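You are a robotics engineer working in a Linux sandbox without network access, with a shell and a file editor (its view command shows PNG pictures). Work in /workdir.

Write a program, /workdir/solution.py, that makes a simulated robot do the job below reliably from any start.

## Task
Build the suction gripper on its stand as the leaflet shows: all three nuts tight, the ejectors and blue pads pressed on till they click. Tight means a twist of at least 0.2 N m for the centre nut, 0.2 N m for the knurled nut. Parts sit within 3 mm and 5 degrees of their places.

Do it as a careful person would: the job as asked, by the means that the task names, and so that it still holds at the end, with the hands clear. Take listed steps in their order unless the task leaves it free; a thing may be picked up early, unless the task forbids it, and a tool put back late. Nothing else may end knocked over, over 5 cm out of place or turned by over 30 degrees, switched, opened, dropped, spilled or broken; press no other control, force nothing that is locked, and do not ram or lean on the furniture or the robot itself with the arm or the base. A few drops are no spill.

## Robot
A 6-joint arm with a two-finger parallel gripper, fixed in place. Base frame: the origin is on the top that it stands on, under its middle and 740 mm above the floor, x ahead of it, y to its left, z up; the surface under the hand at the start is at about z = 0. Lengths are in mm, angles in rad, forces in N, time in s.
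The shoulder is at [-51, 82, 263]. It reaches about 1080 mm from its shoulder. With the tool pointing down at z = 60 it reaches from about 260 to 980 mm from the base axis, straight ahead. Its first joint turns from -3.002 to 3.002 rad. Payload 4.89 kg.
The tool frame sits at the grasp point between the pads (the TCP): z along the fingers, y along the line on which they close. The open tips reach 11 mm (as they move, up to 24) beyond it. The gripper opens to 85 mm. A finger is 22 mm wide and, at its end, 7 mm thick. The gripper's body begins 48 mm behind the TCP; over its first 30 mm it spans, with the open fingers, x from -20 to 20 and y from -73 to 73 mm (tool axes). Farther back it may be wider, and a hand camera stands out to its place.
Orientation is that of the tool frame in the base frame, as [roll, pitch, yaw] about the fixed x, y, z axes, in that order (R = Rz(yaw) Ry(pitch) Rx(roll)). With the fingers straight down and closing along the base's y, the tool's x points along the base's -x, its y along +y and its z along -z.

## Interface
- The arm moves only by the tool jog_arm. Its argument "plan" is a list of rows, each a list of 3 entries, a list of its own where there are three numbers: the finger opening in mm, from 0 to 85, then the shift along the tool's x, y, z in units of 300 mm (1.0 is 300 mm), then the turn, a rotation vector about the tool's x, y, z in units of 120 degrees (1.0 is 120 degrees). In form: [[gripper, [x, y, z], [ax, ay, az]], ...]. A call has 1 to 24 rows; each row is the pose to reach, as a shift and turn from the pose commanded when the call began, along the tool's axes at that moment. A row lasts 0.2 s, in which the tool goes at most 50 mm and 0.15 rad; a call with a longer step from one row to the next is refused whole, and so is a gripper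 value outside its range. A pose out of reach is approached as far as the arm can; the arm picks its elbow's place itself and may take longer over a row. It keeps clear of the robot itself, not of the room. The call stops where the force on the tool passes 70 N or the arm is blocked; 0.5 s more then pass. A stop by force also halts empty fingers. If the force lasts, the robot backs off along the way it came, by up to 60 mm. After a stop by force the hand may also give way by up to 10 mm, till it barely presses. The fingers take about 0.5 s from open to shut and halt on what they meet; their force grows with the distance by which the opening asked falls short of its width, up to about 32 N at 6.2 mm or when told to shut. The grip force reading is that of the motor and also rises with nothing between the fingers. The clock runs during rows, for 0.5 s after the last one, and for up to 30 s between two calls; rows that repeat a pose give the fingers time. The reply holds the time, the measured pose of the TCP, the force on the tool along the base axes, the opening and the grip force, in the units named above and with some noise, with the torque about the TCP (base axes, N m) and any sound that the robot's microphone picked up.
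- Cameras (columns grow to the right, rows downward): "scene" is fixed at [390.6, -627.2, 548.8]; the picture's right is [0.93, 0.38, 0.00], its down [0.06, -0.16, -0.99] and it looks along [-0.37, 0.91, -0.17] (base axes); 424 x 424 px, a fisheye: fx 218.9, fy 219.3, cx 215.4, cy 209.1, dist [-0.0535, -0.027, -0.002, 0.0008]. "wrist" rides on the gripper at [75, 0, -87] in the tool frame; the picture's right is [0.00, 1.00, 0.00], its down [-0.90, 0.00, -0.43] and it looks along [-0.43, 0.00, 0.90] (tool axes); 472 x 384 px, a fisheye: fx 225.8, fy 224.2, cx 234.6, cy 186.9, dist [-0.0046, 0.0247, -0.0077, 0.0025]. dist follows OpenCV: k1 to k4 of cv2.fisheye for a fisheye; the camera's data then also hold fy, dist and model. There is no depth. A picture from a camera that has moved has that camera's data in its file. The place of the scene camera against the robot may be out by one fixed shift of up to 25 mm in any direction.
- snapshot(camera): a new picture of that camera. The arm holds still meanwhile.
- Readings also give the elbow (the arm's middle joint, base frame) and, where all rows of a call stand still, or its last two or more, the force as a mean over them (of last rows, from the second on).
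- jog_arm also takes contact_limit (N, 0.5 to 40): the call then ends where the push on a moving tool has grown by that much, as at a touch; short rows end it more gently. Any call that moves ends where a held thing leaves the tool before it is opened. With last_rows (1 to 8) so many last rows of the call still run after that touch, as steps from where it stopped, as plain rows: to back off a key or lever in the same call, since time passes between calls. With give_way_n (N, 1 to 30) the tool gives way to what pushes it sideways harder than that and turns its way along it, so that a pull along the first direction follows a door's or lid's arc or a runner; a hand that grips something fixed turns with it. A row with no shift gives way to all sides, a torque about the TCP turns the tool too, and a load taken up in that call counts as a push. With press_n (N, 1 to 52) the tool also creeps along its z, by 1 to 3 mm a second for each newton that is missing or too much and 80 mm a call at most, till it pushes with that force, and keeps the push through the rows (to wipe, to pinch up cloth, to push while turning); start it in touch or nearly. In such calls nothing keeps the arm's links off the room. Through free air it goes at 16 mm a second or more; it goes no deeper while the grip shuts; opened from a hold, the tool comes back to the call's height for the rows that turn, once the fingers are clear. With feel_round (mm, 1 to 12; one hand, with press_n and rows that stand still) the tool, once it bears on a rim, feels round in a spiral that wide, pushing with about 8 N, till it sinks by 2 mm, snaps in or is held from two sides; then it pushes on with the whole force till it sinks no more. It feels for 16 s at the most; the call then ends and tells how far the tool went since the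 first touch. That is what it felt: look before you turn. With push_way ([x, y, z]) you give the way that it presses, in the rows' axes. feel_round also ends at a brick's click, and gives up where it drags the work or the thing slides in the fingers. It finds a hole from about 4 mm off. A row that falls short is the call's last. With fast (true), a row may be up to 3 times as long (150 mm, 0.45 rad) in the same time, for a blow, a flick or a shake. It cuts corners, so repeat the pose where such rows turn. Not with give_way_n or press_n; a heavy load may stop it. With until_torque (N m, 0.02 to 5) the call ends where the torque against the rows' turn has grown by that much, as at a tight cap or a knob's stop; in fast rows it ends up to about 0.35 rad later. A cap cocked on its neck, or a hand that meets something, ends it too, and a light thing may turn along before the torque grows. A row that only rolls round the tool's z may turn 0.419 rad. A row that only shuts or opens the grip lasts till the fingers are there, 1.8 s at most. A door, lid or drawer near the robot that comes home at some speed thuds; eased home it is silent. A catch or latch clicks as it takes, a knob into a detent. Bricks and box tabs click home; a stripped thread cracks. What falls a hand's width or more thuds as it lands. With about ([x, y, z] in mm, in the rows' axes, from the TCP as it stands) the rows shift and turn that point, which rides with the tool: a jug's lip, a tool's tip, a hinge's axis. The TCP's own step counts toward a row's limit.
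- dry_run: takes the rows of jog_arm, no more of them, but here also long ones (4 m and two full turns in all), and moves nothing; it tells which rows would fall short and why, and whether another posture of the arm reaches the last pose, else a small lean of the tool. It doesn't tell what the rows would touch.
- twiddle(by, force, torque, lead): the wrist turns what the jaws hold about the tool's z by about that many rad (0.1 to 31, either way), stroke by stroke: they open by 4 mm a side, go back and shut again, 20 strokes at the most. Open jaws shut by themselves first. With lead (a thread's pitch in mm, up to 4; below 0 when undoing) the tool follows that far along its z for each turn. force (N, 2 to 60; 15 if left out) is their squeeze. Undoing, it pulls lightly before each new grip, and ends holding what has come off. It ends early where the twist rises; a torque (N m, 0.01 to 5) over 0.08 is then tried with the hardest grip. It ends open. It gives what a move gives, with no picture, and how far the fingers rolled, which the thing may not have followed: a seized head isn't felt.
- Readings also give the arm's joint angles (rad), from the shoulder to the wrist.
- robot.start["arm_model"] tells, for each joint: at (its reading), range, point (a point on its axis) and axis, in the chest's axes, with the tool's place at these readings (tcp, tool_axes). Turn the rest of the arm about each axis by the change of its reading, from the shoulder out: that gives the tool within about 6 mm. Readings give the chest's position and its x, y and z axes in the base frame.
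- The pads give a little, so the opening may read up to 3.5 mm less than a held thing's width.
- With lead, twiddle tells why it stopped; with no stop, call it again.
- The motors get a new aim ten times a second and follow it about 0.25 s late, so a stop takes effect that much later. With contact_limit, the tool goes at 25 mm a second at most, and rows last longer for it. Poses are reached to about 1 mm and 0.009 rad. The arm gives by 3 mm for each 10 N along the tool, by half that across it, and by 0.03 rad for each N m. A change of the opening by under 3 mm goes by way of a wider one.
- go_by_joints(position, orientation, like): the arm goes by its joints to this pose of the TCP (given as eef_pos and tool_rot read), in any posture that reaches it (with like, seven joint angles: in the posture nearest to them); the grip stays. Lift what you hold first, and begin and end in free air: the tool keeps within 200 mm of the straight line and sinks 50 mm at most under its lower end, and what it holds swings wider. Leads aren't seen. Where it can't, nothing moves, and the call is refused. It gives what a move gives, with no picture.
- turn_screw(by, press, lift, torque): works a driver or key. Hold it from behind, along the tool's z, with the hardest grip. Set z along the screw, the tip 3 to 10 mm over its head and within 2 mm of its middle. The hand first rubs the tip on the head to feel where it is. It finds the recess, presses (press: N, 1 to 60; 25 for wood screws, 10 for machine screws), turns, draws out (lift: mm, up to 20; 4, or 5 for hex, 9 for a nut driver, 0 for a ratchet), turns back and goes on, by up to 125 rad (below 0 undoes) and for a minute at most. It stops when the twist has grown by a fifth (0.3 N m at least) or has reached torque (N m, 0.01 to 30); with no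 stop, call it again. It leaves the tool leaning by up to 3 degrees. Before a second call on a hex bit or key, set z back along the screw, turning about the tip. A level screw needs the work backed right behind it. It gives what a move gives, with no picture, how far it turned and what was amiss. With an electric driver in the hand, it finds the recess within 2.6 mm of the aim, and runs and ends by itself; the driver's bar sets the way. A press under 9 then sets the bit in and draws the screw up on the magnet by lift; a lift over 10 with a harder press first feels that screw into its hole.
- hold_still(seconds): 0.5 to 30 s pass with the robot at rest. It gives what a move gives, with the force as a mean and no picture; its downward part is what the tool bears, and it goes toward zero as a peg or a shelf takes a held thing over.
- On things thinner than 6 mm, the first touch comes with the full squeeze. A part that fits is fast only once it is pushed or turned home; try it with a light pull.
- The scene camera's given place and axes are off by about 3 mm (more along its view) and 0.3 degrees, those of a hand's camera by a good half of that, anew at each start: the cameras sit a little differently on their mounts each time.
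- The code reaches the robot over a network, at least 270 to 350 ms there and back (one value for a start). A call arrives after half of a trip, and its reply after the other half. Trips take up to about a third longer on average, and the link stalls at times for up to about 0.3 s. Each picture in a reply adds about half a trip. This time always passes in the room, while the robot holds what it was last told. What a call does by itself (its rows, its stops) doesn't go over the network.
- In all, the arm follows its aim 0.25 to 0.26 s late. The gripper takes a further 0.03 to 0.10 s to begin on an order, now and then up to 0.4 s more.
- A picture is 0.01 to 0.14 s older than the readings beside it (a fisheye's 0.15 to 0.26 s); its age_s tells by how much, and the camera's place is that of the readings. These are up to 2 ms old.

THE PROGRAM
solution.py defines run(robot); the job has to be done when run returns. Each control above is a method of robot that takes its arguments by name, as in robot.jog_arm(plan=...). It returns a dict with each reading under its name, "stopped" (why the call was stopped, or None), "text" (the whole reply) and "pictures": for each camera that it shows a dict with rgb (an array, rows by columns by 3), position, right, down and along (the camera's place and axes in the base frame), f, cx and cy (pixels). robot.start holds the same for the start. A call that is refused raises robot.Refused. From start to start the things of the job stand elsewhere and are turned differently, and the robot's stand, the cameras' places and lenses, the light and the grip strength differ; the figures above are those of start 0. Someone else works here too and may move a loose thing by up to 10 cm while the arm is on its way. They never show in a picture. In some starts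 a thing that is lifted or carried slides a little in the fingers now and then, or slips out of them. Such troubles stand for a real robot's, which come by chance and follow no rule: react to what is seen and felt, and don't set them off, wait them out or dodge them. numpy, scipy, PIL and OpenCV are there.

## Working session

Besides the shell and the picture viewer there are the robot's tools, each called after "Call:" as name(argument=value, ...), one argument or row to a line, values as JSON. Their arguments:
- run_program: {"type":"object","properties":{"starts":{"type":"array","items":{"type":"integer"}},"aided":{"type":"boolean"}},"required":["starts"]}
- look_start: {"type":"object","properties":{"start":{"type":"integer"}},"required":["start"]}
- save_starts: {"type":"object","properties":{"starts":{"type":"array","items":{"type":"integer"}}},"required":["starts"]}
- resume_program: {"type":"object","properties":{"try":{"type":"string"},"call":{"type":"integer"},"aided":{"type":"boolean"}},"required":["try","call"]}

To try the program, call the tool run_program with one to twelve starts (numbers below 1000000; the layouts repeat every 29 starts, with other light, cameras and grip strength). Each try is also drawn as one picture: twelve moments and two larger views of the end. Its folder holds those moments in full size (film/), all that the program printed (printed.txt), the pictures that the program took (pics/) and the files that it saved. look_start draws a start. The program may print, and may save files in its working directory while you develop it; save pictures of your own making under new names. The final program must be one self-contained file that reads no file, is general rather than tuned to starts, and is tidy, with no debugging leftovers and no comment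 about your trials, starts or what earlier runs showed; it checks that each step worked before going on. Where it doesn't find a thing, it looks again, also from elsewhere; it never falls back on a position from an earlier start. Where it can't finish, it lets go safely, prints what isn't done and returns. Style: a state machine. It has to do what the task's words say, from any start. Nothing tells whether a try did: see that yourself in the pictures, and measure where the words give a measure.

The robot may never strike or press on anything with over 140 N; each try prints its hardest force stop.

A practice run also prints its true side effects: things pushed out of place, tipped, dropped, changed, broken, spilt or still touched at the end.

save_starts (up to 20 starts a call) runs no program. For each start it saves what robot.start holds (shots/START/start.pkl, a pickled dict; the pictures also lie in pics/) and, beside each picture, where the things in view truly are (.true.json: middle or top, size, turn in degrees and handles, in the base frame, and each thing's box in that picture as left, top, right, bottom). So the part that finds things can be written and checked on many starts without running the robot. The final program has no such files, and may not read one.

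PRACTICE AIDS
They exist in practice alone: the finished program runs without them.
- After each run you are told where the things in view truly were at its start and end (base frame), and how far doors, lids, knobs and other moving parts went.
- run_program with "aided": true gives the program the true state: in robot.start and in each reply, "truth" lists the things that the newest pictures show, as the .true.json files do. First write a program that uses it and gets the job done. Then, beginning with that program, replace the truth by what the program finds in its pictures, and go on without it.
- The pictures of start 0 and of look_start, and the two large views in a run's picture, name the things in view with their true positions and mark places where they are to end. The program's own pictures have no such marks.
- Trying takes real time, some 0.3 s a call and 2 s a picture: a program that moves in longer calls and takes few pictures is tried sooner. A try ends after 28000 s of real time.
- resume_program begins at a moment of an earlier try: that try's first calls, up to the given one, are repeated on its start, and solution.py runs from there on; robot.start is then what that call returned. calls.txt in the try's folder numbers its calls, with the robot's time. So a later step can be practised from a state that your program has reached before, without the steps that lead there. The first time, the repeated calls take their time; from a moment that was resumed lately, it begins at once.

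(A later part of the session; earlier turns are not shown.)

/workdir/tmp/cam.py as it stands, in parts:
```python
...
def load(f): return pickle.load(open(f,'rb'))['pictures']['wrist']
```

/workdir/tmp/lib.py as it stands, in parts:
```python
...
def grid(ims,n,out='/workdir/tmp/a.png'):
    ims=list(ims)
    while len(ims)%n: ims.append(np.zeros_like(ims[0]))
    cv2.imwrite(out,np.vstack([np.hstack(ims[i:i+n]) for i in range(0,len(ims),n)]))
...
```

```bash
cd /workdir && cat mk.sh && wc -l dev/*.py tmp/lib.py && cat dev/p1_geo.py
```

```text
#!/bin/bash
cd /workdir; cat dev/p[1-8]_*.py "$@" > solution.py; python3 -m py_compile solution.py; date
   39 dev/base0.py
   14 dev/e1.py
   14 dev/e2.py
   24 dev/e3.py
   45 dev/e4.py
  245 dev/p1_geo.py
  224 dev/p2_vision.py
  146 dev/p3_world.py
   78 dev/p4_hand.py
   36 tmp/lib.py
  865 total
"""Builds the suction gripper on its stand, in the order of the leaflet.

The hand camera finds the bench, the stand and the parts by fitting edge
models to its pictures.  Each part is fetched, measured in the fingers, put on
with force feedback and checked before the next one is begun.
Units: mm, rad, N, N m.  Poses are 4 x 4 matrices in the base frame.
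"""
import itertools

import cv2
import numpy as np
from scipy.spatial.transform import Rotation

PI = np.pi
UP = np.array([0.0, 0.0, 1.0])


# ------------------------------------------------------------------ geometry

def unit(v):
    v = np.asarray(v, float)
    return v / np.maximum(np.linalg.norm(v, axis=-1, keepdims=True), 1e-12)


def wrap(angle, period=2 * PI):
    return (angle + period / 2) % period - period / 2


def heading(angle):
    return np.array([np.cos(angle), np.sin(angle), 0.0])


def turn(vector):
    return cv2.Rodrigues(np.asarray(vector, float))[0]


def turn_vector(R):
    return Rotation.from_matrix(R[:3, :3]).as_rotvec()


def pose(p=(0, 0, 0), R=np.eye(3)):
    T = np.eye(4)
    T[:3, :3], T[:3, 3] = R, p
    return T


def shift(x=0.0, y=0.0, z=0.0):
    return pose((x, y, z))


def spin(x=0.0, y=0.0, z=0.0):
    return pose(R=turn((x, y, z)))


def level(p, yaw):
    return pose(p, turn((0, 0, yaw)))


def inverse(T):
    return pose(-T[:3, :3].T @ T[:3, 3], T[:3, :3].T)


def at(T, points):
    return np.asarray(points, float) @ T[:3, :3].T + T[:3, 3]


def nudged(T, step):
    """T shifted by step[:3] and turned by step[3:], both in its own axes."""
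    return T @ pose(step[:3], turn(step[3:]))


def gap(A, B):
    """The step that takes A to B (the inverse of nudged)."""
    D = inverse(A) @ B
    return np.r_[D[:3, 3], turn_vector(D)]


def yaw_of(T):
    return np.arctan2(T[1, 0], T[0, 0])


def tilt_of(T):
    return np.arccos(np.clip(T[2, 2], -1, 1))


def apart(A, B):
    return np.linalg.norm(A[:3, 3] - B[:3, 3])


FLIP = spin(x=PI)


class Solid:
    """Boxes (x0, y0, z0, x1, y1, z1) and upright rods (x, y, z0, z1, r)."""

    def __init__(self, boxes=(), rods=()):
        boxes = np.array(boxes, float).reshape(-1, 6)
        rods = np.array(rods, float).reshape(-1, 5)
        rod_middle = np.c_[rods[:, :2], rods[:, 2:4].mean(1)]
        rod_half = np.c_[rods[:, 4], rods[:, 4], (rods[:, 3] - rods[:, 2]) / 2]
        self.middle = np.vstack([(boxes[:, :3] + boxes[:, 3:]) / 2, rod_middle])
        self.half = np.vstack([np.abs(boxes[:, 3:] - boxes[:, :3]) / 2, rod_half])
        self.round = np.arange(len(self.middle)) >= len(boxes)
        self.radius = np.linalg.norm(np.abs(self.middle) + self.half, axis=1).max()

    def distances(self, points):
        """Signed distance from each point to each piece."""
        local = points[:, None] - self.middle
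        q = np.abs(local) - self.half
        radial = np.hypot(local[..., 0], local[..., 1]) - self.half[:, 0]
        q[..., 0] = np.where(self.round, radial, q[..., 0])
        q[..., 1] = np.where(self.round, -1e6, q[..., 1])
        return np.linalg.norm(np.maximum(q, 0), axis=2) + np.minimum(q.max(2), 0)

    def hides(self, points, eye, margin=1.2):
        """Which points lie behind a piece as seen from the eye."""
        grow = np.where(self.distances(points) < margin + 0.3, -0.3, margin)
        half = self.half + grow[..., None]
        start = points[:, None] - self.middle
        way = (eye - points)[:, None] + 1e-7
        ends = np.stack([(-half - start) / way, (half - start) / way])
        first, last = ends.min(0).max(2), ends.max(0).min(2)
        a = (way[..., :2] ** 2).sum(2)
        b = (way[..., :2] * start[..., :2]).sum(2)
        root = b * b - a * ((start[..., :2] ** 2).sum(2) - half[..., 0] ** 2)
        root_size = np.sqrt(np.maximum(root, 0))
        first = np.where(self.round, np.maximum(first, (-b - root_size) / a), first)
        last = np.where(self.round, np.minimum(last, (-b + root_size) / a), last)
        return ((first < last) & (last > 0) & (first < 1)).any(1)

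    def skin(self, spacing):
        """Points on the surface, about that far apart."""
        points = []
        for middle, half, is_round in zip(self.middle, self.half, self.round):
            steps = [np.linspace(-1, 1, int(np.ceil(2 * h / spacing)) + 1) for h in half]
            grid = np.array(list(itertools.product(*steps)))
            grid = grid[np.abs(grid).max(1) > 0.999]
            if is_round:
                size = np.abs(grid[:, :2]).max(1, keepdims=True)
                grid[:, :2] = unit(grid[:, :2]) * size
            points.append(middle + grid * half)
        return np.vstack(points)


def block(half_x, half_y, z0, z1, x=0.0, y=0.0):
    return (x - half_x, y - half_y, z0, x + half_x, y + half_y, z1)


def tip_reach(opening):
    """How far the finger tips reach beyond the TCP at this opening."""
    return 24.3 - 57.15 * (1 - np.sqrt(1 - (opening / 114.3 - 0.1) ** 2))


def gripper_solid(opening):
    """The fingers, their links and the palm, in the tool frame."""
    inner, tip = opening / 2, tip_reach(opening)
    boxes = [(-20, -45, -78, 20, 45, -48)]
    for side in (-1, 1):
        boxes += [(-11, side * inner, tip - 38, 11, side * (inner + 7.5), tip),
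                  (-11, side * inner, tip - 38, 11, side * (inner + 14), tip - 20),
                  (-20, side * (inner - 2), tip - 58, 20, side * (inner + 30), tip - 38),
                  (-20, side * 10, -78, 20, side * max(inner + 31, 62), tip - 56)]
    return Solid(boxes)


class Kinematics:
    """The six-joint arm, with its lengths taken from the robot's own model."""

    def __init__(self, start):
        model = start["arm_model"]
        real = [0, 1, 3, 4, 5, 6]
        points = np.array(model["point"])[real] + start["chest position"]
        tcp = np.array(model["tcp"]) + start["chest position"]
        side = np.array(model["axis"][1])
        self.limits = np.array(model["range"])[real]
        self.hub = points[0]
        self.offsets = (points - self.hub) @ side
        links = np.diff(points, axis=0)
        links = np.linalg.norm(links - np.outer(links @ side, side), axis=1)
        self.upper, self.fore = links[1:3]
        self.wrist = abs((points[5] - points[4]) @ model["axis"][5])
        self.hand = np.linalg.norm(np.cross(tcp - points[4], model["axis"][5]))

    def coordinates(self, T):
        """Pan, the wrist's reach and height, its pitch, its yaw and the roll."""
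        z = T[:3, 2]
        centre = T[:3, 3] - self.hand * z - self.hub
        distance = np.hypot(*centre[:2])
        if distance < self.offsets[4] + 5:
            return None
        pan = np.arctan2(centre[1], centre[0]) - np.arcsin(self.offsets[4] / distance)
        out, side = heading(pan), heading(pan + PI / 2)
        pitch = np.arctan2(-z @ out, -z[2])
        back = np.sin(pitch) * UP - np.cos(pitch) * out
        roll = np.arctan2(T[:3, 0] @ np.cross(z, back), T[:3, 0] @ back)
        return np.array([pan, centre @ out, centre[2], pitch,
                         np.arccos(np.clip(z @ side, -1, 1)), roll])

    def tool(self, coordinates):
        pan, reach, height, pitch, yaw, roll = coordinates
        out, side = heading(pan), heading(pan + PI / 2)
        back = np.sin(pitch) * UP - np.cos(pitch) * out
        z = np.cos(yaw) * side - np.sin(yaw) * (np.sin(pitch) * out + np.cos(pitch) * UP)
        x = np.cos(roll) * back + np.sin(roll) * np.cross(z, back)
        centre = self.hub + reach * out + self.offsets[4] * side + height * UP
        return pose(centre + self.hand * z, np.column_stack([x, np.cross(z, x), z]))

    def joints(self, T):
        """The joint angles for this tool pose, or None if it is out of reach."""
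        coordinates = self.coordinates(T)
        if coordinates is None:
            return None
        pan, reach, height, pitch, yaw, roll = coordinates
        reach -= self.wrist * np.cos(pitch)
        height += self.wrist * np.sin(pitch)
        bend = (reach ** 2 + height ** 2 - self.upper ** 2 - self.fore ** 2) \
            / (2 * self.upper * self.fore)
        if abs(bend) > 1:
            return None
        elbow = np.arccos(bend)
        lift = np.arctan2(reach, height) - np.arctan2(
            self.fore * np.sin(elbow), self.upper + self.fore * bend)
        q = np.array([pan, lift, elbow, lift + elbow - pitch, yaw, roll])
        spare = np.array([0.05, 0.05, 0.04, 0.05, 0.05, 0.04])
        inside = (q > self.limits[:, 0] + spare) & (q < self.limits[:, 1] - spare)
        return q if inside.all() and elbow > 0.22 and 0.3 < yaw < PI - 0.3 else None

    def spheres(self, q):
        """Centres and radii of spheres that cover the links up to the wrist."""
        out, side = heading(q[0]), heading(q[0] + PI / 2)

        def along(angle):
            return np.sin(angle) * out + np.cos(angle) * UP

        elbow = self.hub + self.upper * along(q[1])
        wrist = elbow + self.fore * along(q[1] + q[2])
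        forward = along(q[1] + q[2] - q[3] + PI / 2)
        upper, fore, hand = (self.offsets[i] * side for i in (1, 2, 4))
        links = [(self.hub + upper + (elbow - self.hub) * 0.2, elbow + upper, 64),
                 (elbow + upper * 1.1, elbow + fore, 64), (elbow + fore, wrist + fore, 52),
                 (wrist - 20 * side, wrist + hand, 48),
                 (wrist + hand - 25 * forward, wrist + hand + self.wrist * forward, 48)]
        steps = np.linspace(0, 1, 7)[:, None]
        return (np.vstack([a + steps * (b - a) for a, b, _ in links]),
                np.repeat([r for _, _, r in links], len(steps)))
```

```bash
cd /workdir && cat dev/p2_vision.py
```

```text
# -------------------------------------------------------------------- vision

ANY = (0, 0, 0)
LIGHT, DARK = (0.5, 0.3, 0.2), (-0.25, -0.5, -0.25)
RED, GREEN, BLUE = (0.5, -0.7, -0.1), (-1.0, 1.0, 0.0), (-0.3, -0.5, 0.8)


class Shape:
    """A solid and the edges that it shows.  A cue is the mix of red, green and
    blue in which the inner side of an edge is the brighter one."""

    def __init__(self, boxes=(), rods=()):
        self.solid = Solid(boxes, rods)
        self.tops = np.zeros((0, 13))
        self.flanks = []

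    def _add(self, points, along, out, cue, wall):
        columns = [np.broadcast_to(v, points.shape) for v in (points, along, out, cue)]
        self.tops = np.vstack([self.tops, np.column_stack(columns + [np.full(len(points), wall)])])
        return self

    def ring(self, z, radius, cue, x=0.0, y=0.0, wall=0.0):
        """A circle, with a wall of that height under it."""
        count = int(np.clip(4 * radius, 14, 80))
        out = np.array([heading(2 * PI * i / count) for i in range(count)])
        return self._add((x, y, z) + radius * out, np.cross(UP, out), out, cue, wall)

    def line(self, begin, end, out, cue, wall=0.0):
        begin, end = np.array(begin, float), np.array(end, float)
        length, along = np.linalg.norm(end - begin), unit(end - begin)
        steps = np.linspace(2, length - 2, int(np.clip(length / 2, 10, 50)))
        return self._add(begin + steps[:, None] * along, along, np.array(out, float), cue, wall)

    def rim(self, z, half_x, half_y, cue, wall=0.0):
        """A rectangle, with a wall of that height under it."""
        for s in (-1, 1):
            self.line((s * half_x, -half_y, z), (s * half_x, half_y, z), (s, 0, 0), cue, wall)
            self.line((-half_x, s * half_y, z), (half_x, s * half_y, z), (0, s, 0), cue, wall)
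        return self

    def flank(self, z0, z1, radius, cue, x=0.0, y=0.0):
        """The two sides of an upright rod."""
        count = max(3, int((z1 - z0) / 1.5))
        self.flanks += [(x, y, z, radius, *cue) for z in np.linspace(z0, z1, count)]
        return self

    def edges(self, eye, pixel):
        """Rows of point, tangent, outward direction, cue and whether the edge has
        to show.  A wall that faces the eye has a foot, and a crease that may not
        show; the two are left out where they blur into one."""
        rows, wall = self.tops.copy(), self.tops[:, 12]
        rows[:, 12] = 1
        sight = eye - rows[:, :3]
        facing = (sight * rows[:, 6:9]).sum(1)
        width = wall * facing / np.hypot(facing, sight[:, 2]) / np.linalg.norm(sight, axis=1) / pixel
        feet, creases = rows[width > 2.8], rows[width > 2.8]
        feet[:, 2] -= wall[width > 2.8]
        creases[:, 9:] = 0
        rows = [rows[width < 0.5], feet, creases]
        if self.flanks:
            flanks = np.array(self.flanks)
            toward = (eye - flanks[:, :3]) * (1, 1, 0)
            ratio = flanks[:, 3:4] / np.maximum(np.linalg.norm(toward, axis=1, keepdims=True), 1e-6)
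            seen = ratio[:, 0] < 0.4
            flanks, toward, ratio = flanks[seen], unit(toward[seen]), ratio[seen]
            for side in (-1, 1):
                out = ratio * toward + side * np.sqrt(1 - ratio ** 2) * np.cross(UP, toward)
                rows.append(np.column_stack([flanks[:, :3] + flanks[:, 3:4] * out, 0 * out + UP,
                                             out, flanks[:, 4:], np.ones(len(out))]))
        return np.vstack(rows)


class View:
    """One fisheye picture.  mount is the correction of the camera's given pose."""

    def __init__(self, picture, tool=None, opening=85.0, mount=np.eye(4)):
        axes = np.column_stack([picture[k] for k in ("right", "down", "along")])
        self.given = pose(picture["position"], Rotation.from_matrix(axes).as_matrix())
        self.focal = np.array([picture["f"], picture["fy"]])
        self.centre = np.array([picture["cx"], picture["cy"]])
        self.dist = np.array(picture["dist"])
        self.rgb = np.asarray(picture["rgb"], np.uint8)
        self.tool, self.gripper = tool, gripper_solid(opening)
        self.remount(mount)
        self._slopes = None

    def remount(self, mount):
        self.pose = self.given @ mount
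        self.eye = self.pose[:3, 3]

    def _stretch(self, angle):
        return np.polyval([*self.dist[::-1], 1], angle * angle)

    def project(self, points, camera=None):
        camera = self.pose if camera is None else camera
        q = (points - camera[:3, 3]) @ camera[:3, :3]
        radius = np.maximum(np.hypot(q[..., 0], q[..., 1]), 1e-9)
        angle = np.minimum(np.arctan2(radius, q[..., 2]), 1.45)
        scale = angle * self._stretch(angle) / radius
        return self.centre + self.focal * q[..., :2] * scale[..., None]

    def rays(self, pixels):
        xy = (np.asarray(pixels, float) - self.centre) / self.focal
        radius = angle = np.maximum(np.linalg.norm(xy, axis=-1, keepdims=True), 1e-9)
        for _ in range(8):
            angle = radius / self._stretch(angle)
        return np.concatenate([xy * np.sin(angle) / radius, np.cos(angle)], -1) @ self.pose[:3, :3].T

    def on_plane(self, pixels, height):
        rays = self.rays(pixels)
        return self.eye + rays * (height - self.eye[2]) / np.minimum(rays[..., 2:], -1e-3)

    def in_frame(self, pixels, border=4):
        size = np.array(self.rgb.shape[1::-1])
        return ((pixels > border) & (pixels < size - 1 - border)).all(-1) \
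            & (np.linalg.norm(pixels - self.centre, axis=-1) < size[0] / 2 - border)

    def sees(self, points, others=()):
        """Which points are in the picture and behind neither gripper nor others."""
        seen = self.in_frame(self.project(points))
        blockers = [(self.gripper, self.tool)] if self.tool is not None else []
        for solid, T in blockers + list(others):
            if seen.any():
                back = inverse(T)
                seen[seen] = ~solid.hides(at(back, points[seen]), at(back, self.eye))
        return seen

    def colours(self, points):
        return self.sample(self.rgb, self.project(points)).astype(float)

    @staticmethod
    def sample(image, pixels):
        count = pixels.size // 2
        grid = np.resize(pixels.astype(np.float32), (count // 256 + 1, 256, 2))
        values = cv2.remap(image, grid, None, cv2.INTER_CUBIC, borderMode=cv2.BORDER_REPLICATE)
        return values.reshape(-1, 3)[:count].reshape(*pixels.shape[:-1], 3)

    def contrast(self, pixels, normals, cues):
        """Edge strength at pixels (n, m, 2) across normals (n, 2), in grey levels a pixel."""
        if self._slopes is None:
            smooth = cv2.GaussianBlur(self.rgb.astype(np.float32), (0, 0), 0.5)
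            self._slopes = [cv2.Scharr(smooth, -1, *d, scale=1 / 32) for d in ((1, 0), (0, 1))]
        slope = sum(self.sample(s, pixels) * normals[:, None, i, None]
                    for i, s in enumerate(self._slopes))
        return np.where(cues.any(1)[:, None], -np.einsum("nmc,nc->nm", slope, cues),
                        np.sqrt((slope ** 2).mean(2)))


class Outline:
    """The edges of a shape that one view should show, and where it shows them."""

    def __init__(self, shape, T, view, others=()):
        rows = shape.edges(at(inverse(T), view.eye), 1 / view.focal[0])
        rows = rows[view.sees(at(T, rows[:, :3]), [(shape.solid, T), *others])]
        self.view, self.points, self.cues, self.due = view, rows[:, :3], rows[:, 9:12], rows[:, 12] > 0
        self.pixels = view.project(at(T, self.points))
        along = unit(view.project(at(T, self.points + 0.2 * rows[:, 3:6])) - self.pixels)
        out = view.project(at(T, self.points + 0.2 * rows[:, 6:9])) - self.pixels
        normals = along[:, ::-1] * (1, -1)
        self.normals = normals * np.where((normals * out).sum(1) < 0, -1, 1)[:, None]
        self.found, self.weights = self.pixels, np.zeros(len(rows))

    def search(self, reach):
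        """Looks that many pixels to each side of every point for its edge."""
        if not len(self.points):
            return self
        steps = np.arange(-reach - 0.5, reach + 0.51, 0.25)
        strength = self.view.contrast(self.pixels[:, None] + steps[:, None] * self.normals[:, None],
                                      self.normals, self.cues)
        before, here, after = strength[:, :-2], strength[:, 1:-1], strength[:, 2:]
        peaks = np.where((here >= before) & (here > after), np.maximum(here, 0), 0)
        best = (peaks * np.exp(-0.7 * (steps[1:-1] / reach) ** 2)).argmax(1)
        rows = np.arange(len(best))
        before, here, after = before[rows, best], here[rows, best], after[rows, best]
        fine = np.clip(0.5 * (after - before) / np.maximum(2 * here - before - after, 1e-6), -1, 1)
        self.found = self.pixels + (steps[1:-1][best] + 0.25 * fine)[:, None] * self.normals
        self.weights = np.clip((peaks[rows, best] - 2.5) / 8, 0, 1)
        return self

    def misses(self, T, camera=None):
        return ((self.view.project(at(T, self.points), camera) - self.found) * self.normals).sum(1)


def solve(misses, weights, size, scale, prior=None):
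    """Robust least squares for a step of that size.  misses(step) is in pixels;
    prior(step) adds terms in standard deviations."""
    step = np.zeros(size)
    prior = prior or (lambda s: np.zeros(0))
    for _ in range(4):
        now = np.r_[misses(step) / 0.5, prior(step)]
        slopes = np.column_stack([np.r_[misses(step + d) / 0.5, prior(step + d)] - now
                                  for d in 1e-4 * np.eye(size)]) / 1e-4
        trust = np.ones(len(now))
        trust[:len(weights)] = weights / (1 + (0.5 * now[:len(weights)] / scale) ** 2) ** 2
        step -= np.linalg.solve(slopes.T @ (trust[:, None] * slopes) + 1e-6 * np.eye(size),
                                slopes.T @ (trust * now))
    return step


LOOSE = np.array([20, 20, 20, 0.3, 0.3, 0.3])


def fit(shape, T, views, others=(), spread=LOOSE, reaches=(5, 3, 2, 1.5), anchor=None):
    """The pose near T at which the shape's edges lie on those in the views, and
    the share of its edges that were found there."""
    anchor = T if anchor is None else anchor
    for reach in reaches:
        outlines = [Outline(shape, T, view, others).search(reach) for view in views]
        weights = np.concatenate([o.weights for o in outlines])
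        if weights.sum() < 6:
            return T, 0.0
        off = gap(anchor, T)
        T = nudged(T, solve(lambda s: np.concatenate([o.misses(nudged(T, s)) for o in outlines]),
                            weights, 6, 0.55 * reach, lambda s: (off + s) / spread))
    return T, agreement(shape, T, views, others)


def agreement(shape, T, views, others=()):
    outlines = [Outline(shape, T, view, others).search(1.5) for view in views]
    hits = np.concatenate([(np.minimum(2 * o.weights, 1) * (np.abs(o.misses(T)) < 0.8))[o.due]
                           for o in outlines])
    return hits.sum() / max(len(hits), 25)
```

```bash
cd /workdir && cat dev/p3_world.py dev/p4_hand.py dev/e4.py tmp/lib.py
```

```text
# --------------------------------------------------------- obstacles and ways

class Thing:
    def __init__(self, name, shape, T):
        self.name, self.shape, self.T = name, shape, T

    def room(self, centres, radii):
        """The least distance between this thing and those spheres."""
        local = at(inverse(self.T), centres)
        near = np.linalg.norm(local, axis=1) < self.shape.solid.radius + radii + 40
        if not near.any():
            return 40.0
        return min(40.0, (self.shape.solid.distances(local[near]).min(1) - radii[near]).min())


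WRIST_SPHERES = np.array([(0, 0, -95, 39), (0, 0, -130, 40), (0, 0, -170, 42), (0, 0, -210, 44),
                          (0, 0, -260, 46), (80, 0, -100, 26), (48, 0, -120, 24)], float)


class Planner:
    """Finds ways on which the arm, the gripper and its load touch nothing."""

    def __init__(self, kinematics):
        self.arm = kinematics

    def body(self, T, points):
        """Spheres that cover the robot at this pose, or None if it is out of reach."""
        q = self.arm.joints(T)
        if q is None:
            return None
        centres, radii = self.arm.spheres(q)
        return (np.vstack([centres, at(T, WRIST_SPHERES[:, :3]), at(T, points)]),
                np.r_[radii, WRIST_SPHERES[:, 3], np.zeros(len(points))])

    def rooms(self, T, points, things):
        body = self.body(T, points)
        return None if body is None else np.array([thing.room(*body) for thing in things])

    def _leg(self, a, b):
        count = 1
        while True:
            poses = [self.arm.tool(a + f * (b - a)) for f in np.linspace(0, 1, count + 1)]
            steps = np.array([gap(A, B) for A, B in zip(poses, poses[1:])])
            need = max(np.linalg.norm(steps[:, :3], axis=1).max() / 45,
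                       np.linalg.norm(steps[:, 3:], axis=1).max() / 0.14)
            if need <= 1:
                return poses[1:]
            count = int(count * need) + 1

    def way(self, A, B, points, things, margin=15.0):
        """Poses that lead from A to B, or None."""
        a, b = self.arm.coordinates(A), self.arm.coordinates(B)
        end = self.rooms(B, points, things)
        if end is None or a is None:
            return None
        begin = self.rooms(A, points, things)
        least = np.minimum(margin, np.minimum(end, end if begin is None else begin) - 2)

        def raised(c, height, reach):
            via = c.copy()
            via[1], via[2] = np.clip(c[1], reach, 860 - 0.3 * max(height, c[2])), max(height, c[2])
            return via

        routes = [[]]
        for reach, height in itertools.product((0, 330, 430), (100, 160, 220, 300)):
            up_a, up_b = raised(a, height, reach), raised(b, height, reach)
            routes += [[up_a, up_b], [up_a, np.r_[up_a[:3], up_b[3:]], up_b],
                       [up_a, np.r_[up_b[:3], up_a[3:]], up_b]]
        middle = np.r_[self.home[:3], 0, PI / 2]
        for height in (160, 220, 300):
            up_a, up_b = raised(a, height, 330), raised(b, height, 330)
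            middle[2] = height
            routes.append([up_a, np.r_[middle, a[5]], np.r_[middle, b[5]], up_b])
        for route in routes:
            stops = [a] + route + [b]
            poses = [T for c, d in zip(stops, stops[1:]) if np.abs(c - d).max() > 1e-6
                     for T in self._leg(c, d)][:-1]
            rooms = (self.rooms(T, points, things) for T in poses)
            if all(r is not None and (r >= least).all() for r in rooms):
                return poses + [B]
        return None


# ------------------------------------------------------------------ the bench

MAT_LENGTH, MAT_DEPTH = 1280.0, 700.0
MAT = Shape([block(MAT_LENGTH / 2, MAT_DEPTH / 2, -40, 0)]).rim(0, MAT_LENGTH / 2, MAT_DEPTH / 2, GREEN)


def is_green(colours):
    red, green, blue = np.moveaxis(colours, -1, 0)
    return (green > 1.12 * red + 3) & (green > 0.98 * blue) & (green > 45)


def find_mat(views):
    """The pose of the green mat: x along it, y toward its back, where the robot stands."""
    cell, count = 10.0, 300
    steps = (np.arange(count) - (count - 1) / 2) * cell
    points = np.stack([*np.meshgrid(steps, steps), np.zeros((count, count))], -1).reshape(-1, 3)
    green, seen = np.zeros((2, len(points)), bool)
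    for view in views:
        near = np.flatnonzero(np.linalg.norm(points - view.eye, axis=1) < 2.6 * view.eye[2])
        near = near[view.sees(points[near])]
        seen[near] = True
        green[near] |= is_green(view.colours(points[near]))
    votes = np.where(green, 1.0, -0.4 * seen).reshape(count, count).astype(np.float32)
    best = (-np.inf,)
    for degrees in np.arange(0, 180, 1.5):
        matrix = cv2.getRotationMatrix2D(((count - 1) / 2,) * 2, degrees, 1)
        sums = cv2.boxFilter(cv2.warpAffine(votes, matrix, (count, count)), -1,
                             (int(MAT_LENGTH / cell), int(MAT_DEPTH / cell)), normalize=False)
        _, score, _, (column, row) = cv2.minMaxLoc(sums)
        best = max(best, (score, np.radians(degrees), steps[column] - cell / 2, steps[row] - cell / 2))
    score, yaw, x, y = best
    T = level((0, 0, 0), yaw) @ shift(x, y)
    if at(inverse(T), (0, 0, 0))[1] < 0:
        T = T @ spin(z=PI)
    return fit(MAT, T, views, spread=(30, 30, 0.1, 1e-4, 1e-4, 0.03), reaches=(8, 5, 3))[0], score


PANEL = Shape([(-MAT_LENGTH / 2 - 20, MAT_DEPTH / 2 - 5, 0, MAT_LENGTH / 2 + 20, MAT_DEPTH / 2 + 80, 720)])
ROBOT_STAND = Shape([(-150, -235, 76, 150, 140, 100)], [(0, 0, 0, 76, 132), (-100, -180, 100, 1300, 45)])
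SLOPE = np.array([0, 0.451, 0.892])
LEAFLET = Shape([(-212, 0.506 * z + 1, 0, 212, 195, z + 19) for z in range(0, 266, 19)])
LEAFLET.line((-210, 0, 0), (210, 0, 0), -SLOPE, (1, 0, 0))
for end in (-1, 1):
    LEAFLET.line((210 * end, 0, 0), (210 * end, 0, 0) + 200 * SLOPE, (end, 0, 0), (1, 0, 0))


def find_leaflet(mat, views):
    """The pose of the leaflet's lower edge, which stands on the back half of the mat."""
    across, rising = np.linspace(-190, 190, 12), np.linspace(10, 70, 4)
    inside = [(x, 0, 0) + 14 * SLOPE for x in across] + [(x, 0, 0) + s * SLOPE for x in (-198, 198) for s in rising]
    outside = [(x, -12, 0) for x in across] + [(x, 0, 0) + s * SLOPE for x in (-222, 222) for s in rising]
    points, signs = np.array(inside + outside), np.repeat([-1, 1], len(inside))
    poses = [mat @ level((x, y, 0), yaw) for x in range(-300, 301, 10) for y in range(-20, 221, 10)
             for yaw in np.arange(-0.35, 0.36, 0.04)]
    points = np.array([at(T, points) for T in poses])
    scores = sum(((is_green(view.colours(points)) - 0.5) * view.in_frame(view.project(points)) * signs).mean(1)
                 for view in views) / len(views)
    T = poses[scores.argmax()]
    board = Shape([(-200, 100, 0, 200, 195, 1)])
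    board.tops = LEAFLET.tops
    return fit(board, T, views, spread=(20, 20, 0.1, 1e-4, 1e-4, 0.05), reaches=(6, 4, 2))


# -------------------------------------------------------------------- motion

def between(A, B, step=45.0, angle=0.135):
    """Poses on the straight way from A (left out) to B."""
    way, vector = B[:3, 3] - A[:3, 3], gap(A, B)[3:]
    count = int(max(np.linalg.norm(way) / step, np.linalg.norm(vector) / angle)) + 1
    return [pose(A[:3, 3] + way * f, A[:3, :3] @ turn(vector * f))
            for f in np.arange(1, count + 1) / count]


class Hand:
    """The robot's controls in terms of poses.  T is the measured pose of the tool
    and aim the commanded one; sure tells whether aim is known exactly."""

    def __init__(self, robot):
        self.robot = robot
        self.opening = 85.0
        self.mount = np.eye(4)
        self.note(robot.start, lost=True)
        self.first_view = View(robot.start["pictures"]["wrist"], self.T, self.width)
        self.given_camera = inverse(self.T) @ self.first_view.given

    def note(self, reply, lost=False):
        self.reply = reply
        self.T = pose(reply["eef_pos"], Rotation.from_euler("xyz", reply["tool_rot"]).as_matrix())
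        self.force = np.array(reply.get("mean force", reply["wrist_force"]), float)
        self.width = reply["width"]
        if lost:
            self.aim, self.sure = self.T, False
        return reply

    def rows(self, poses):
        steps = [gap(self.aim, T) for T in poses]
        return [[float(self.opening), (s[:3] / 300).tolist(), (s[3:] / (2 * PI / 3)).tolist()]
                for s in steps]

    def follow(self, poses, **options):
        """Goes through the poses; returns why it was stopped, or None."""
        while poses:
            count = 1
            while count < min(24, len(poses)) and np.linalg.norm(gap(self.aim, poses[count])[3:]) < 2.7:
                count += 1
            batch, poses = poses[:count], poses[count:]
            reply = self.robot.jog_arm(plan=self.rows(batch), **options)
            self.aim = batch[-1]
            self.note(reply, lost=bool(reply["stopped"]) or "out of reach" in reply["text"])
            if self.aim is not batch[-1]:
                return reply["stopped"] or "out of reach"
        return None

    def line(self, T, step=45.0, **options):
        return self.follow(between(self.aim, T, step), **options)

    def resync(self):
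        """Makes the commanded pose known again; the tool has to be in free air."""
        if not self.sure:
            angles = Rotation.from_matrix(self.aim[:3, :3]).as_euler("xyz")
            try:
                self.note(self.robot.go_by_joints(position=self.aim[:3, 3].tolist(), orientation=angles.tolist(),
                                                  like=self.reply["joint angles"]))
                self.sure = True
            except self.robot.Refused:
                pass

    def grip(self, opening):
        self.opening = float(np.clip(opening, 0, 85))
        self.follow([self.aim])

    def rest(self, seconds=0.5):
        self.note(self.robot.hold_still(seconds=seconds))

    def look(self):
        picture = self.robot.snapshot(camera="wrist")["pictures"]["wrist"]
        view = View(picture, None, self.width, self.mount)
        view.tool = view.given @ inverse(self.given_camera)
        return view
import pickle
def run(robot):
    np.set_printoptions(precision=2,suppress=True,linewidth=170)
    H=Hand(robot); K=Kinematics(robot.start); P=Planner(K)
    log=[]; truth={}
    def look(tag):
        r=robot.snapshot(camera='wrist'); pic=r['pictures']['wrist']
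        v=View(pic,None,H.width); v.tool=v.given@inverse(H.given_camera)
        log.append((tag,pic,v.tool,H.width))
        for t in r.get('truth',[]): truth[(t['name'],tuple(t['centre']))]=t
        return v
    views=[H.first_view]; log.append(('first',robot.start['pictures']['wrist'],H.T,85))
    c=K.coordinates(H.aim); roll=c[5]
    for r in sorted([wrap(roll+2.1),wrap(roll-2.1)],key=lambda r:abs(r-roll)):
        c2=c.copy(); c2[5]=np.clip(r,-2.9,2.9); H.follow(P._leg(c,c2)); c=c2; views.append(look('spin'))
    M,sc=find_mat(views)
    things=[Thing('table',Shape([block(640,350,-40,70)]),M),Thing('panel',PANEL,M),Thing('mount',ROBOT_STAND,np.eye(4)),
            Thing('stand',Shape([block(80,80,0,110,0,-100)]),M)]
    P.home=K.coordinates(pose(at(M,(0,-150,250)),FLIP[:3,:3]))
    pts=gripper_solid(85).skin(25); cam=H.given_camera[:3,3]
    def view(target,dist,az,tag,beta=0.3):
        ray=np.array([-np.sin(beta),0,np.cos(beta)]); C=[]
        for yaw in az+np.arange(-6,6)*PI/6:
            for lean in (0,0.2,-0.2,0.4,-0.4,0.6,-0.6):
              for side in (0,0.3,-0.3):
                T=level((0,0,0),yaw)@FLIP@spin(y=lean)@spin(x=side); T[:3,3]=target-T[:3,:3]@(cam+dist*ray)
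                e=unit(at(T,cam)-target); want=unit(heading(az)*np.sin(beta)+UP*np.cos(beta))
                C.append((np.linalg.norm(e-want)*3+0.5*abs(lean)+0.7*abs(side)+0.05*abs(wrap(yaw-az)),len(C),T))
        for cost,_,T in sorted(C):
            r=P.rooms(T,pts,things)
            if r is None or r.min()<15: continue
            w=P.way(H.aim,T,pts,things)
            if w is None: print('noway',end=' '); continue
            s=H.follow(w); 
            if s: print('STOP',tag,s)
            return look(tag)
        print('NOVIEW',tag)
    a=yaw_of(M)
    G=level(at(M,(0,-170,max(H.aim[2,3],330))),a-PI/2)@FLIP
    w=P.way(H.aim,G,pts,things); H.follow(w)
    v=look('home'); L,q=find_leaflet(M,[v]); print('leaflet',q,at(inverse(M),L[:3,3]),np.degrees(yaw_of(L)-a)); things.append(Thing('leaflet',LEAFLET,L))
    for x in (-420,-200,20,240,440): view(at(M,(x,-40,0)),330,a-PI/2,'back')
    for x in (440,240,20,-200,-420): view(at(M,(x,-240,0)),330,a+PI/2,'front')
    pickle.dump(dict(log=log,truth=list(truth.values()),M=M,L=L,start={k:v for k,v in robot.start.items()}),open('survey.pkl','wb'))

import sys,pickle,glob,os,json
exec(''.join(open(f).read() for f in sorted(glob.glob('/workdir/dev/p[1-8]_*.py'))))
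np.set_printoptions(precision=2,suppress=True,linewidth=170)
def old_view(f,mount=np.eye(4),opening=85):
    pic=pickle.load(open(f,'rb'))['pictures']['wrist']
    v=View(pic,None,opening,mount)
    a=np.arctan2(0.43,0.9028)
    CAM=pose([74.9,-0.9,-87.4],np.array([[0,1,0],[-np.cos(a),0,-np.sin(a)],[-np.sin(a),0,np.cos(a)]]).T)
    v.tool=v.given@inverse(CAM); return v
def draw(view,items,S=4,half=(70,60),centre=None,others=()):
    c=view.project(items[0][1][:3,3] if centre is None else np.array(centre,float)); x0=int(c[0]-half[0]); y0=int(c[1]-half[1])
    M=np.array([[S,0,-(x0-0.5)*S-0.5],[0,S,-(y0-0.5)*S-0.5]],float)
    im=cv2.warpAffine(view.rgb[:,:,::-1].copy(),M,(int(2*half[0]*S),int(2*half[1]*S)),flags=cv2.INTER_CUBIC)
    for shape,T in items:
        o=Outline(shape,T,view,others).search(1.5); m=o.misses(T) if len(o.points) else []
        for p,w,e in zip(o.pixels,o.weights,m):
            q=M@[p[0],p[1],1]
            cv2.circle(im,(int(q[0]*16),int(q[1]*16)),18,(0,255,255) if (w>0.25 and abs(e)<0.8) else (255,0,255),-1,cv2.LINE_AA,4)
    return im
def grid(ims,n,out='/workdir/tmp/a.png'):
    ims=list(ims)
    while len(ims)%n: ims.append(np.zeros_like(ims[0]))
    cv2.imwrite(out,np.vstack([np.hstack(ims[i:i+n]) for i in range(0,len(ims),n)]))
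def survey(run):
    d=pickle.load(open(f'/workdir/runs/{run}/survey.pkl','rb'))
    d['views']=[View(pic,tool,w) for tag,pic,tool,w in d['log']]; return d
def tri(obs):
    A=np.zeros((3,3));b=np.zeros(3)
    for v,uv in obs:
        d=v.rays(uv); M=np.eye(3)-np.outer(d,d); A+=M; b+=M@v.eye
    P=np.linalg.solve(A,b)
    return P,[round(float(np.linalg.norm(v.project(P)-uv)),1) for v,uv in obs]
def ortho(v,T,w,h,res,z=0):
    xs=np.arange(-w/2,w/2+1e-6,res); ys=-np.arange(-h/2,h/2+1e-6,res)
    P=at(T,np.stack([*np.meshgrid(xs,ys),np.full((len(ys),len(xs)),z)],-1))
    return v.colours(P)[:,:,::-1].astype(np.uint8).copy()
```

```bash
cd /workdir && ls start0 start0/pics runs runs/006_start1 | head -120; cat start0/pics/000_wrist.json; cat runs/006_start1/calls.txt | head -20; ls shots/0 shots/0/pics; cat shots/0/pics/*wrist*.true.json | head -60
```

```text
runs:
002_start1
004_start1
005_start1
006_start1
007_start1
008_start1
009_start13
009_start28
010_start0
010_start11
010_start28
010_start6
011_start1
011_start10
011_start12
011_start14
011_start15
011_start2
011_start32
011_start4
011_start5
011_start7
011_start8
011_start9
012_start16
012_start17
012_start18
012_start19
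012_start20
012_start21
012_start22
012_start23
012_start24
012_start25
012_start26
012_start27

runs/006_start1:
adapter0.pkl
adapter1.pkl
adapter2.pkl
beam0.pkl
beam1.pkl
beam2.pkl
beamend0.pkl
beamend1.pkl
beamend2.pkl
calls.txt
cnut0.pkl
cnut1.pkl
cnut2.pkl
ej0.pkl
ej1.pkl
ej2.pkl
film
film.png
knut0.pkl
knut1.pkl
knut2.pkl
pad0.pkl
pad1.pkl
pad2.pkl
pics
plate0.pkl
plate1.pkl
plate2.pkl
printed.txt
solution.py
stand0.pkl
stand1.pkl
stand2.pkl

start0:
pics

start0/pics:
000_scene.json
000_scene.png
000_wrist.json
000_wrist.png
{"position": [177.1, 489.4, 463.2], "right": [-0.0031, 1.0, 0.0005], "down": [0.902, 0.0025, 0.4317], "along": [0.4317, 0.0018, -0.902], "f": 225.8, "cx": 234.6, "cy": 186.9, "fy": 224.2, "dist": [-0.0046, 0.0247, -0.0077, 0.0025], "model": "fisheye", "age_s": 0.161}1 1.5 s jog_arm
2 3.9 s jog_arm
3 7.5 s jog_arm
4 8.9 s hold_still
5 9.2 s snapshot
6 13.0 s jog_arm
7 14.3 s hold_still
8 14.6 s snapshot
9 18.4 s jog_arm
10 19.7 s hold_still
11 20.0 s snapshot
12 23.8 s jog_arm
13 24.9 s jog_arm
14 26.7 s jog_arm
15 30.3 s jog_arm
16 31.6 s hold_still
17 31.9 s snapshot
18 35.7 s jog_arm
19 37.0 s hold_still
20 37.4 s snapshot
shots/0:
pics
start.pkl

shots/0/pics:
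000_scene.json
000_scene.png
000_scene.true.json
000_wrist.json
000_wrist.png
000_wrist.true.json
{"time_s": 0.0, "things": [{"name": "flange adapter", "centre": [430.0, 134.0, 10.0], "size": [55.0, 56.0, 20.0], "yaw": -153.0, "tilt": 0, "foot_top_z": [0.0, 20.0], "box": [89, 187, 110, 210]}, {"name": "cross beam", "centre": [481.0, 24.0, 27.0], "size": [300.0, 40.0, 35.0], "yaw": 31.0, "tilt": 4, "foot_top_z": [0.0, 53.0], "box": [42, 166, 111, 256]}, {"name": "pad plate", "centre": [280.0, -170.0, 21.0], "size": [56.0, 124.0, 42.0], "yaw": 91.0, "tilt": 0, "foot_top_z": [0.0, 42.0], "box": [-2, 127, 32, 173]}, {"name": "pad plate", "centre": [343.0, 145.0, 29.0], "size": [56.0, 124.0, 42.0], "yaw": 14.0, "tilt": 8, "foot_top_z": [0.0, 58.0], "box": [68, 148, 120, 187]}, {"name": "centre nut", "centre": [273.0, -63.0, 7.0], "size": [28.0, 28.0, 15.0], "yaw": -145.0, "tilt": 0, "foot_top_z": [0.0, 15.0], "box": [31, 140, 41, 152]}, {"name": "knurled nut", "centre": [550.0, -23.0, 7.0], "size": [28.0, 28.0, 15.0], "yaw": -171.0, "tilt": 0, "foot_top_z": [0.0, 15.0], "box": [67, 226, 75, 235]}, {"name": "knurled nut", "centre": [372.0, -153.0, 7.0], "size": [28.0, 28.0, 15.0], "yaw": -44.0, "tilt": 0, "foot_top_z": [0.0, 15.0], "box": [23, 174, 31, 184]}, {"name": "vacuum ejector", "centre": [615.0, 225.0, 18.0], "size": [38.0, 18.0, 36.0], "yaw": -148.0, "tilt": 0, "foot_top_z": [0.0, 36.0]}, {"name": "vacuum ejector", "centre": [818.0, 704.0, 18.0], "size": [38.0, 18.0, 36.0], "yaw": -42.0, "tilt": 0, "foot_top_z": [0.0, 36.0], "box": [291, 292, 304, 306]}, {"name": "suction pad", "centre": [780.0, 408.0, 10.0], "size": [20.0, 20.0, 21.0], "yaw": 164.0, "tilt": 0, "foot_top_z": [0.0, 21.0], "box": [206, 290, 212, 298]}, {"name": "suction pad", "centre": [627.0, 449.0, 18.0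], "size": [20.0, 20.0, 21.0], "yaw": -41.0, "tilt": 0, "foot_top_z": [8.0, 29.0], "box": [216, 259, 224, 268]}, {"name": "suction pad", "centre": [732.0, 298.0, 10.0], "size": [20.0, 20.0, 21.0], "yaw": -153.0, "tilt": 0, "foot_top_z": [0.0, 21.0], "box": [170, 278, 178, 287]}, {"name": "suction pad", "centre": [674.0, 352.0, 10.0], "size": [20.0, 20.0, 21.0], "yaw": -32.0, "tilt": 0, "foot_top_z": [0.0, 21.0], "box": [184, 267, 192, 277]}, {"name": "suction pad", "centre": [580.0, 342.0, 10.0], "size": [20.0, 20.0, 21.0], "yaw": 52.0, "tilt": 0, "foot_top_z": [0.0, 21.0], "box": [176, 244, 185, 253]}, {"name": "suction pad", "centre": [805.0, 447.0, 10.0], "size": [20.0, 20.0, 21.0], "yaw": 180.0, "tilt": 0, "foot_top_z": [0.0, 21.0], "box": [218, 294, 225, 302]}, {"name": "suction pad", "centre": [695.0, 690.0, 10.0], "size": [20.0, 20.0, 21.0], "yaw": -29.0, "tilt": 0, "foot_top_z": [0.0, 21.0], "box": [298, 271, 305, 280]}]}
```

View /workdir/start0/pics/000_scene.png

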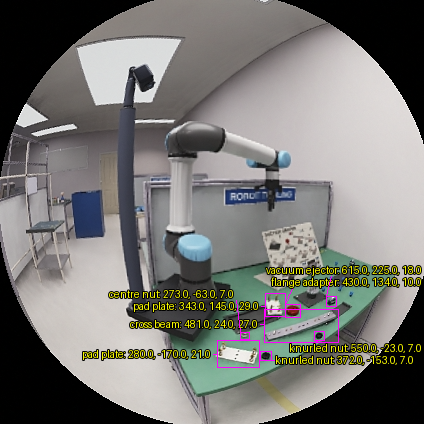

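```bash
cd /workdir && cat > tmp/v1.py <<'E'
exec(open('/workdir/tmp/lib.py').read())
ims=[]
for n in ['stand1','adapter1','plate1','knut1','beam1','beamend1','ej1','pad1']:
    pic=pickle.load(open(f'runs/006_start1/{n}.pkl','rb'))['pictures']['wrist']
    ims.append(np.asarray(pic['rgb'])[:,:,::-1].copy())
grid(ims,3)
E
python3 tmp/v1.py
```

```text
(no output)
```

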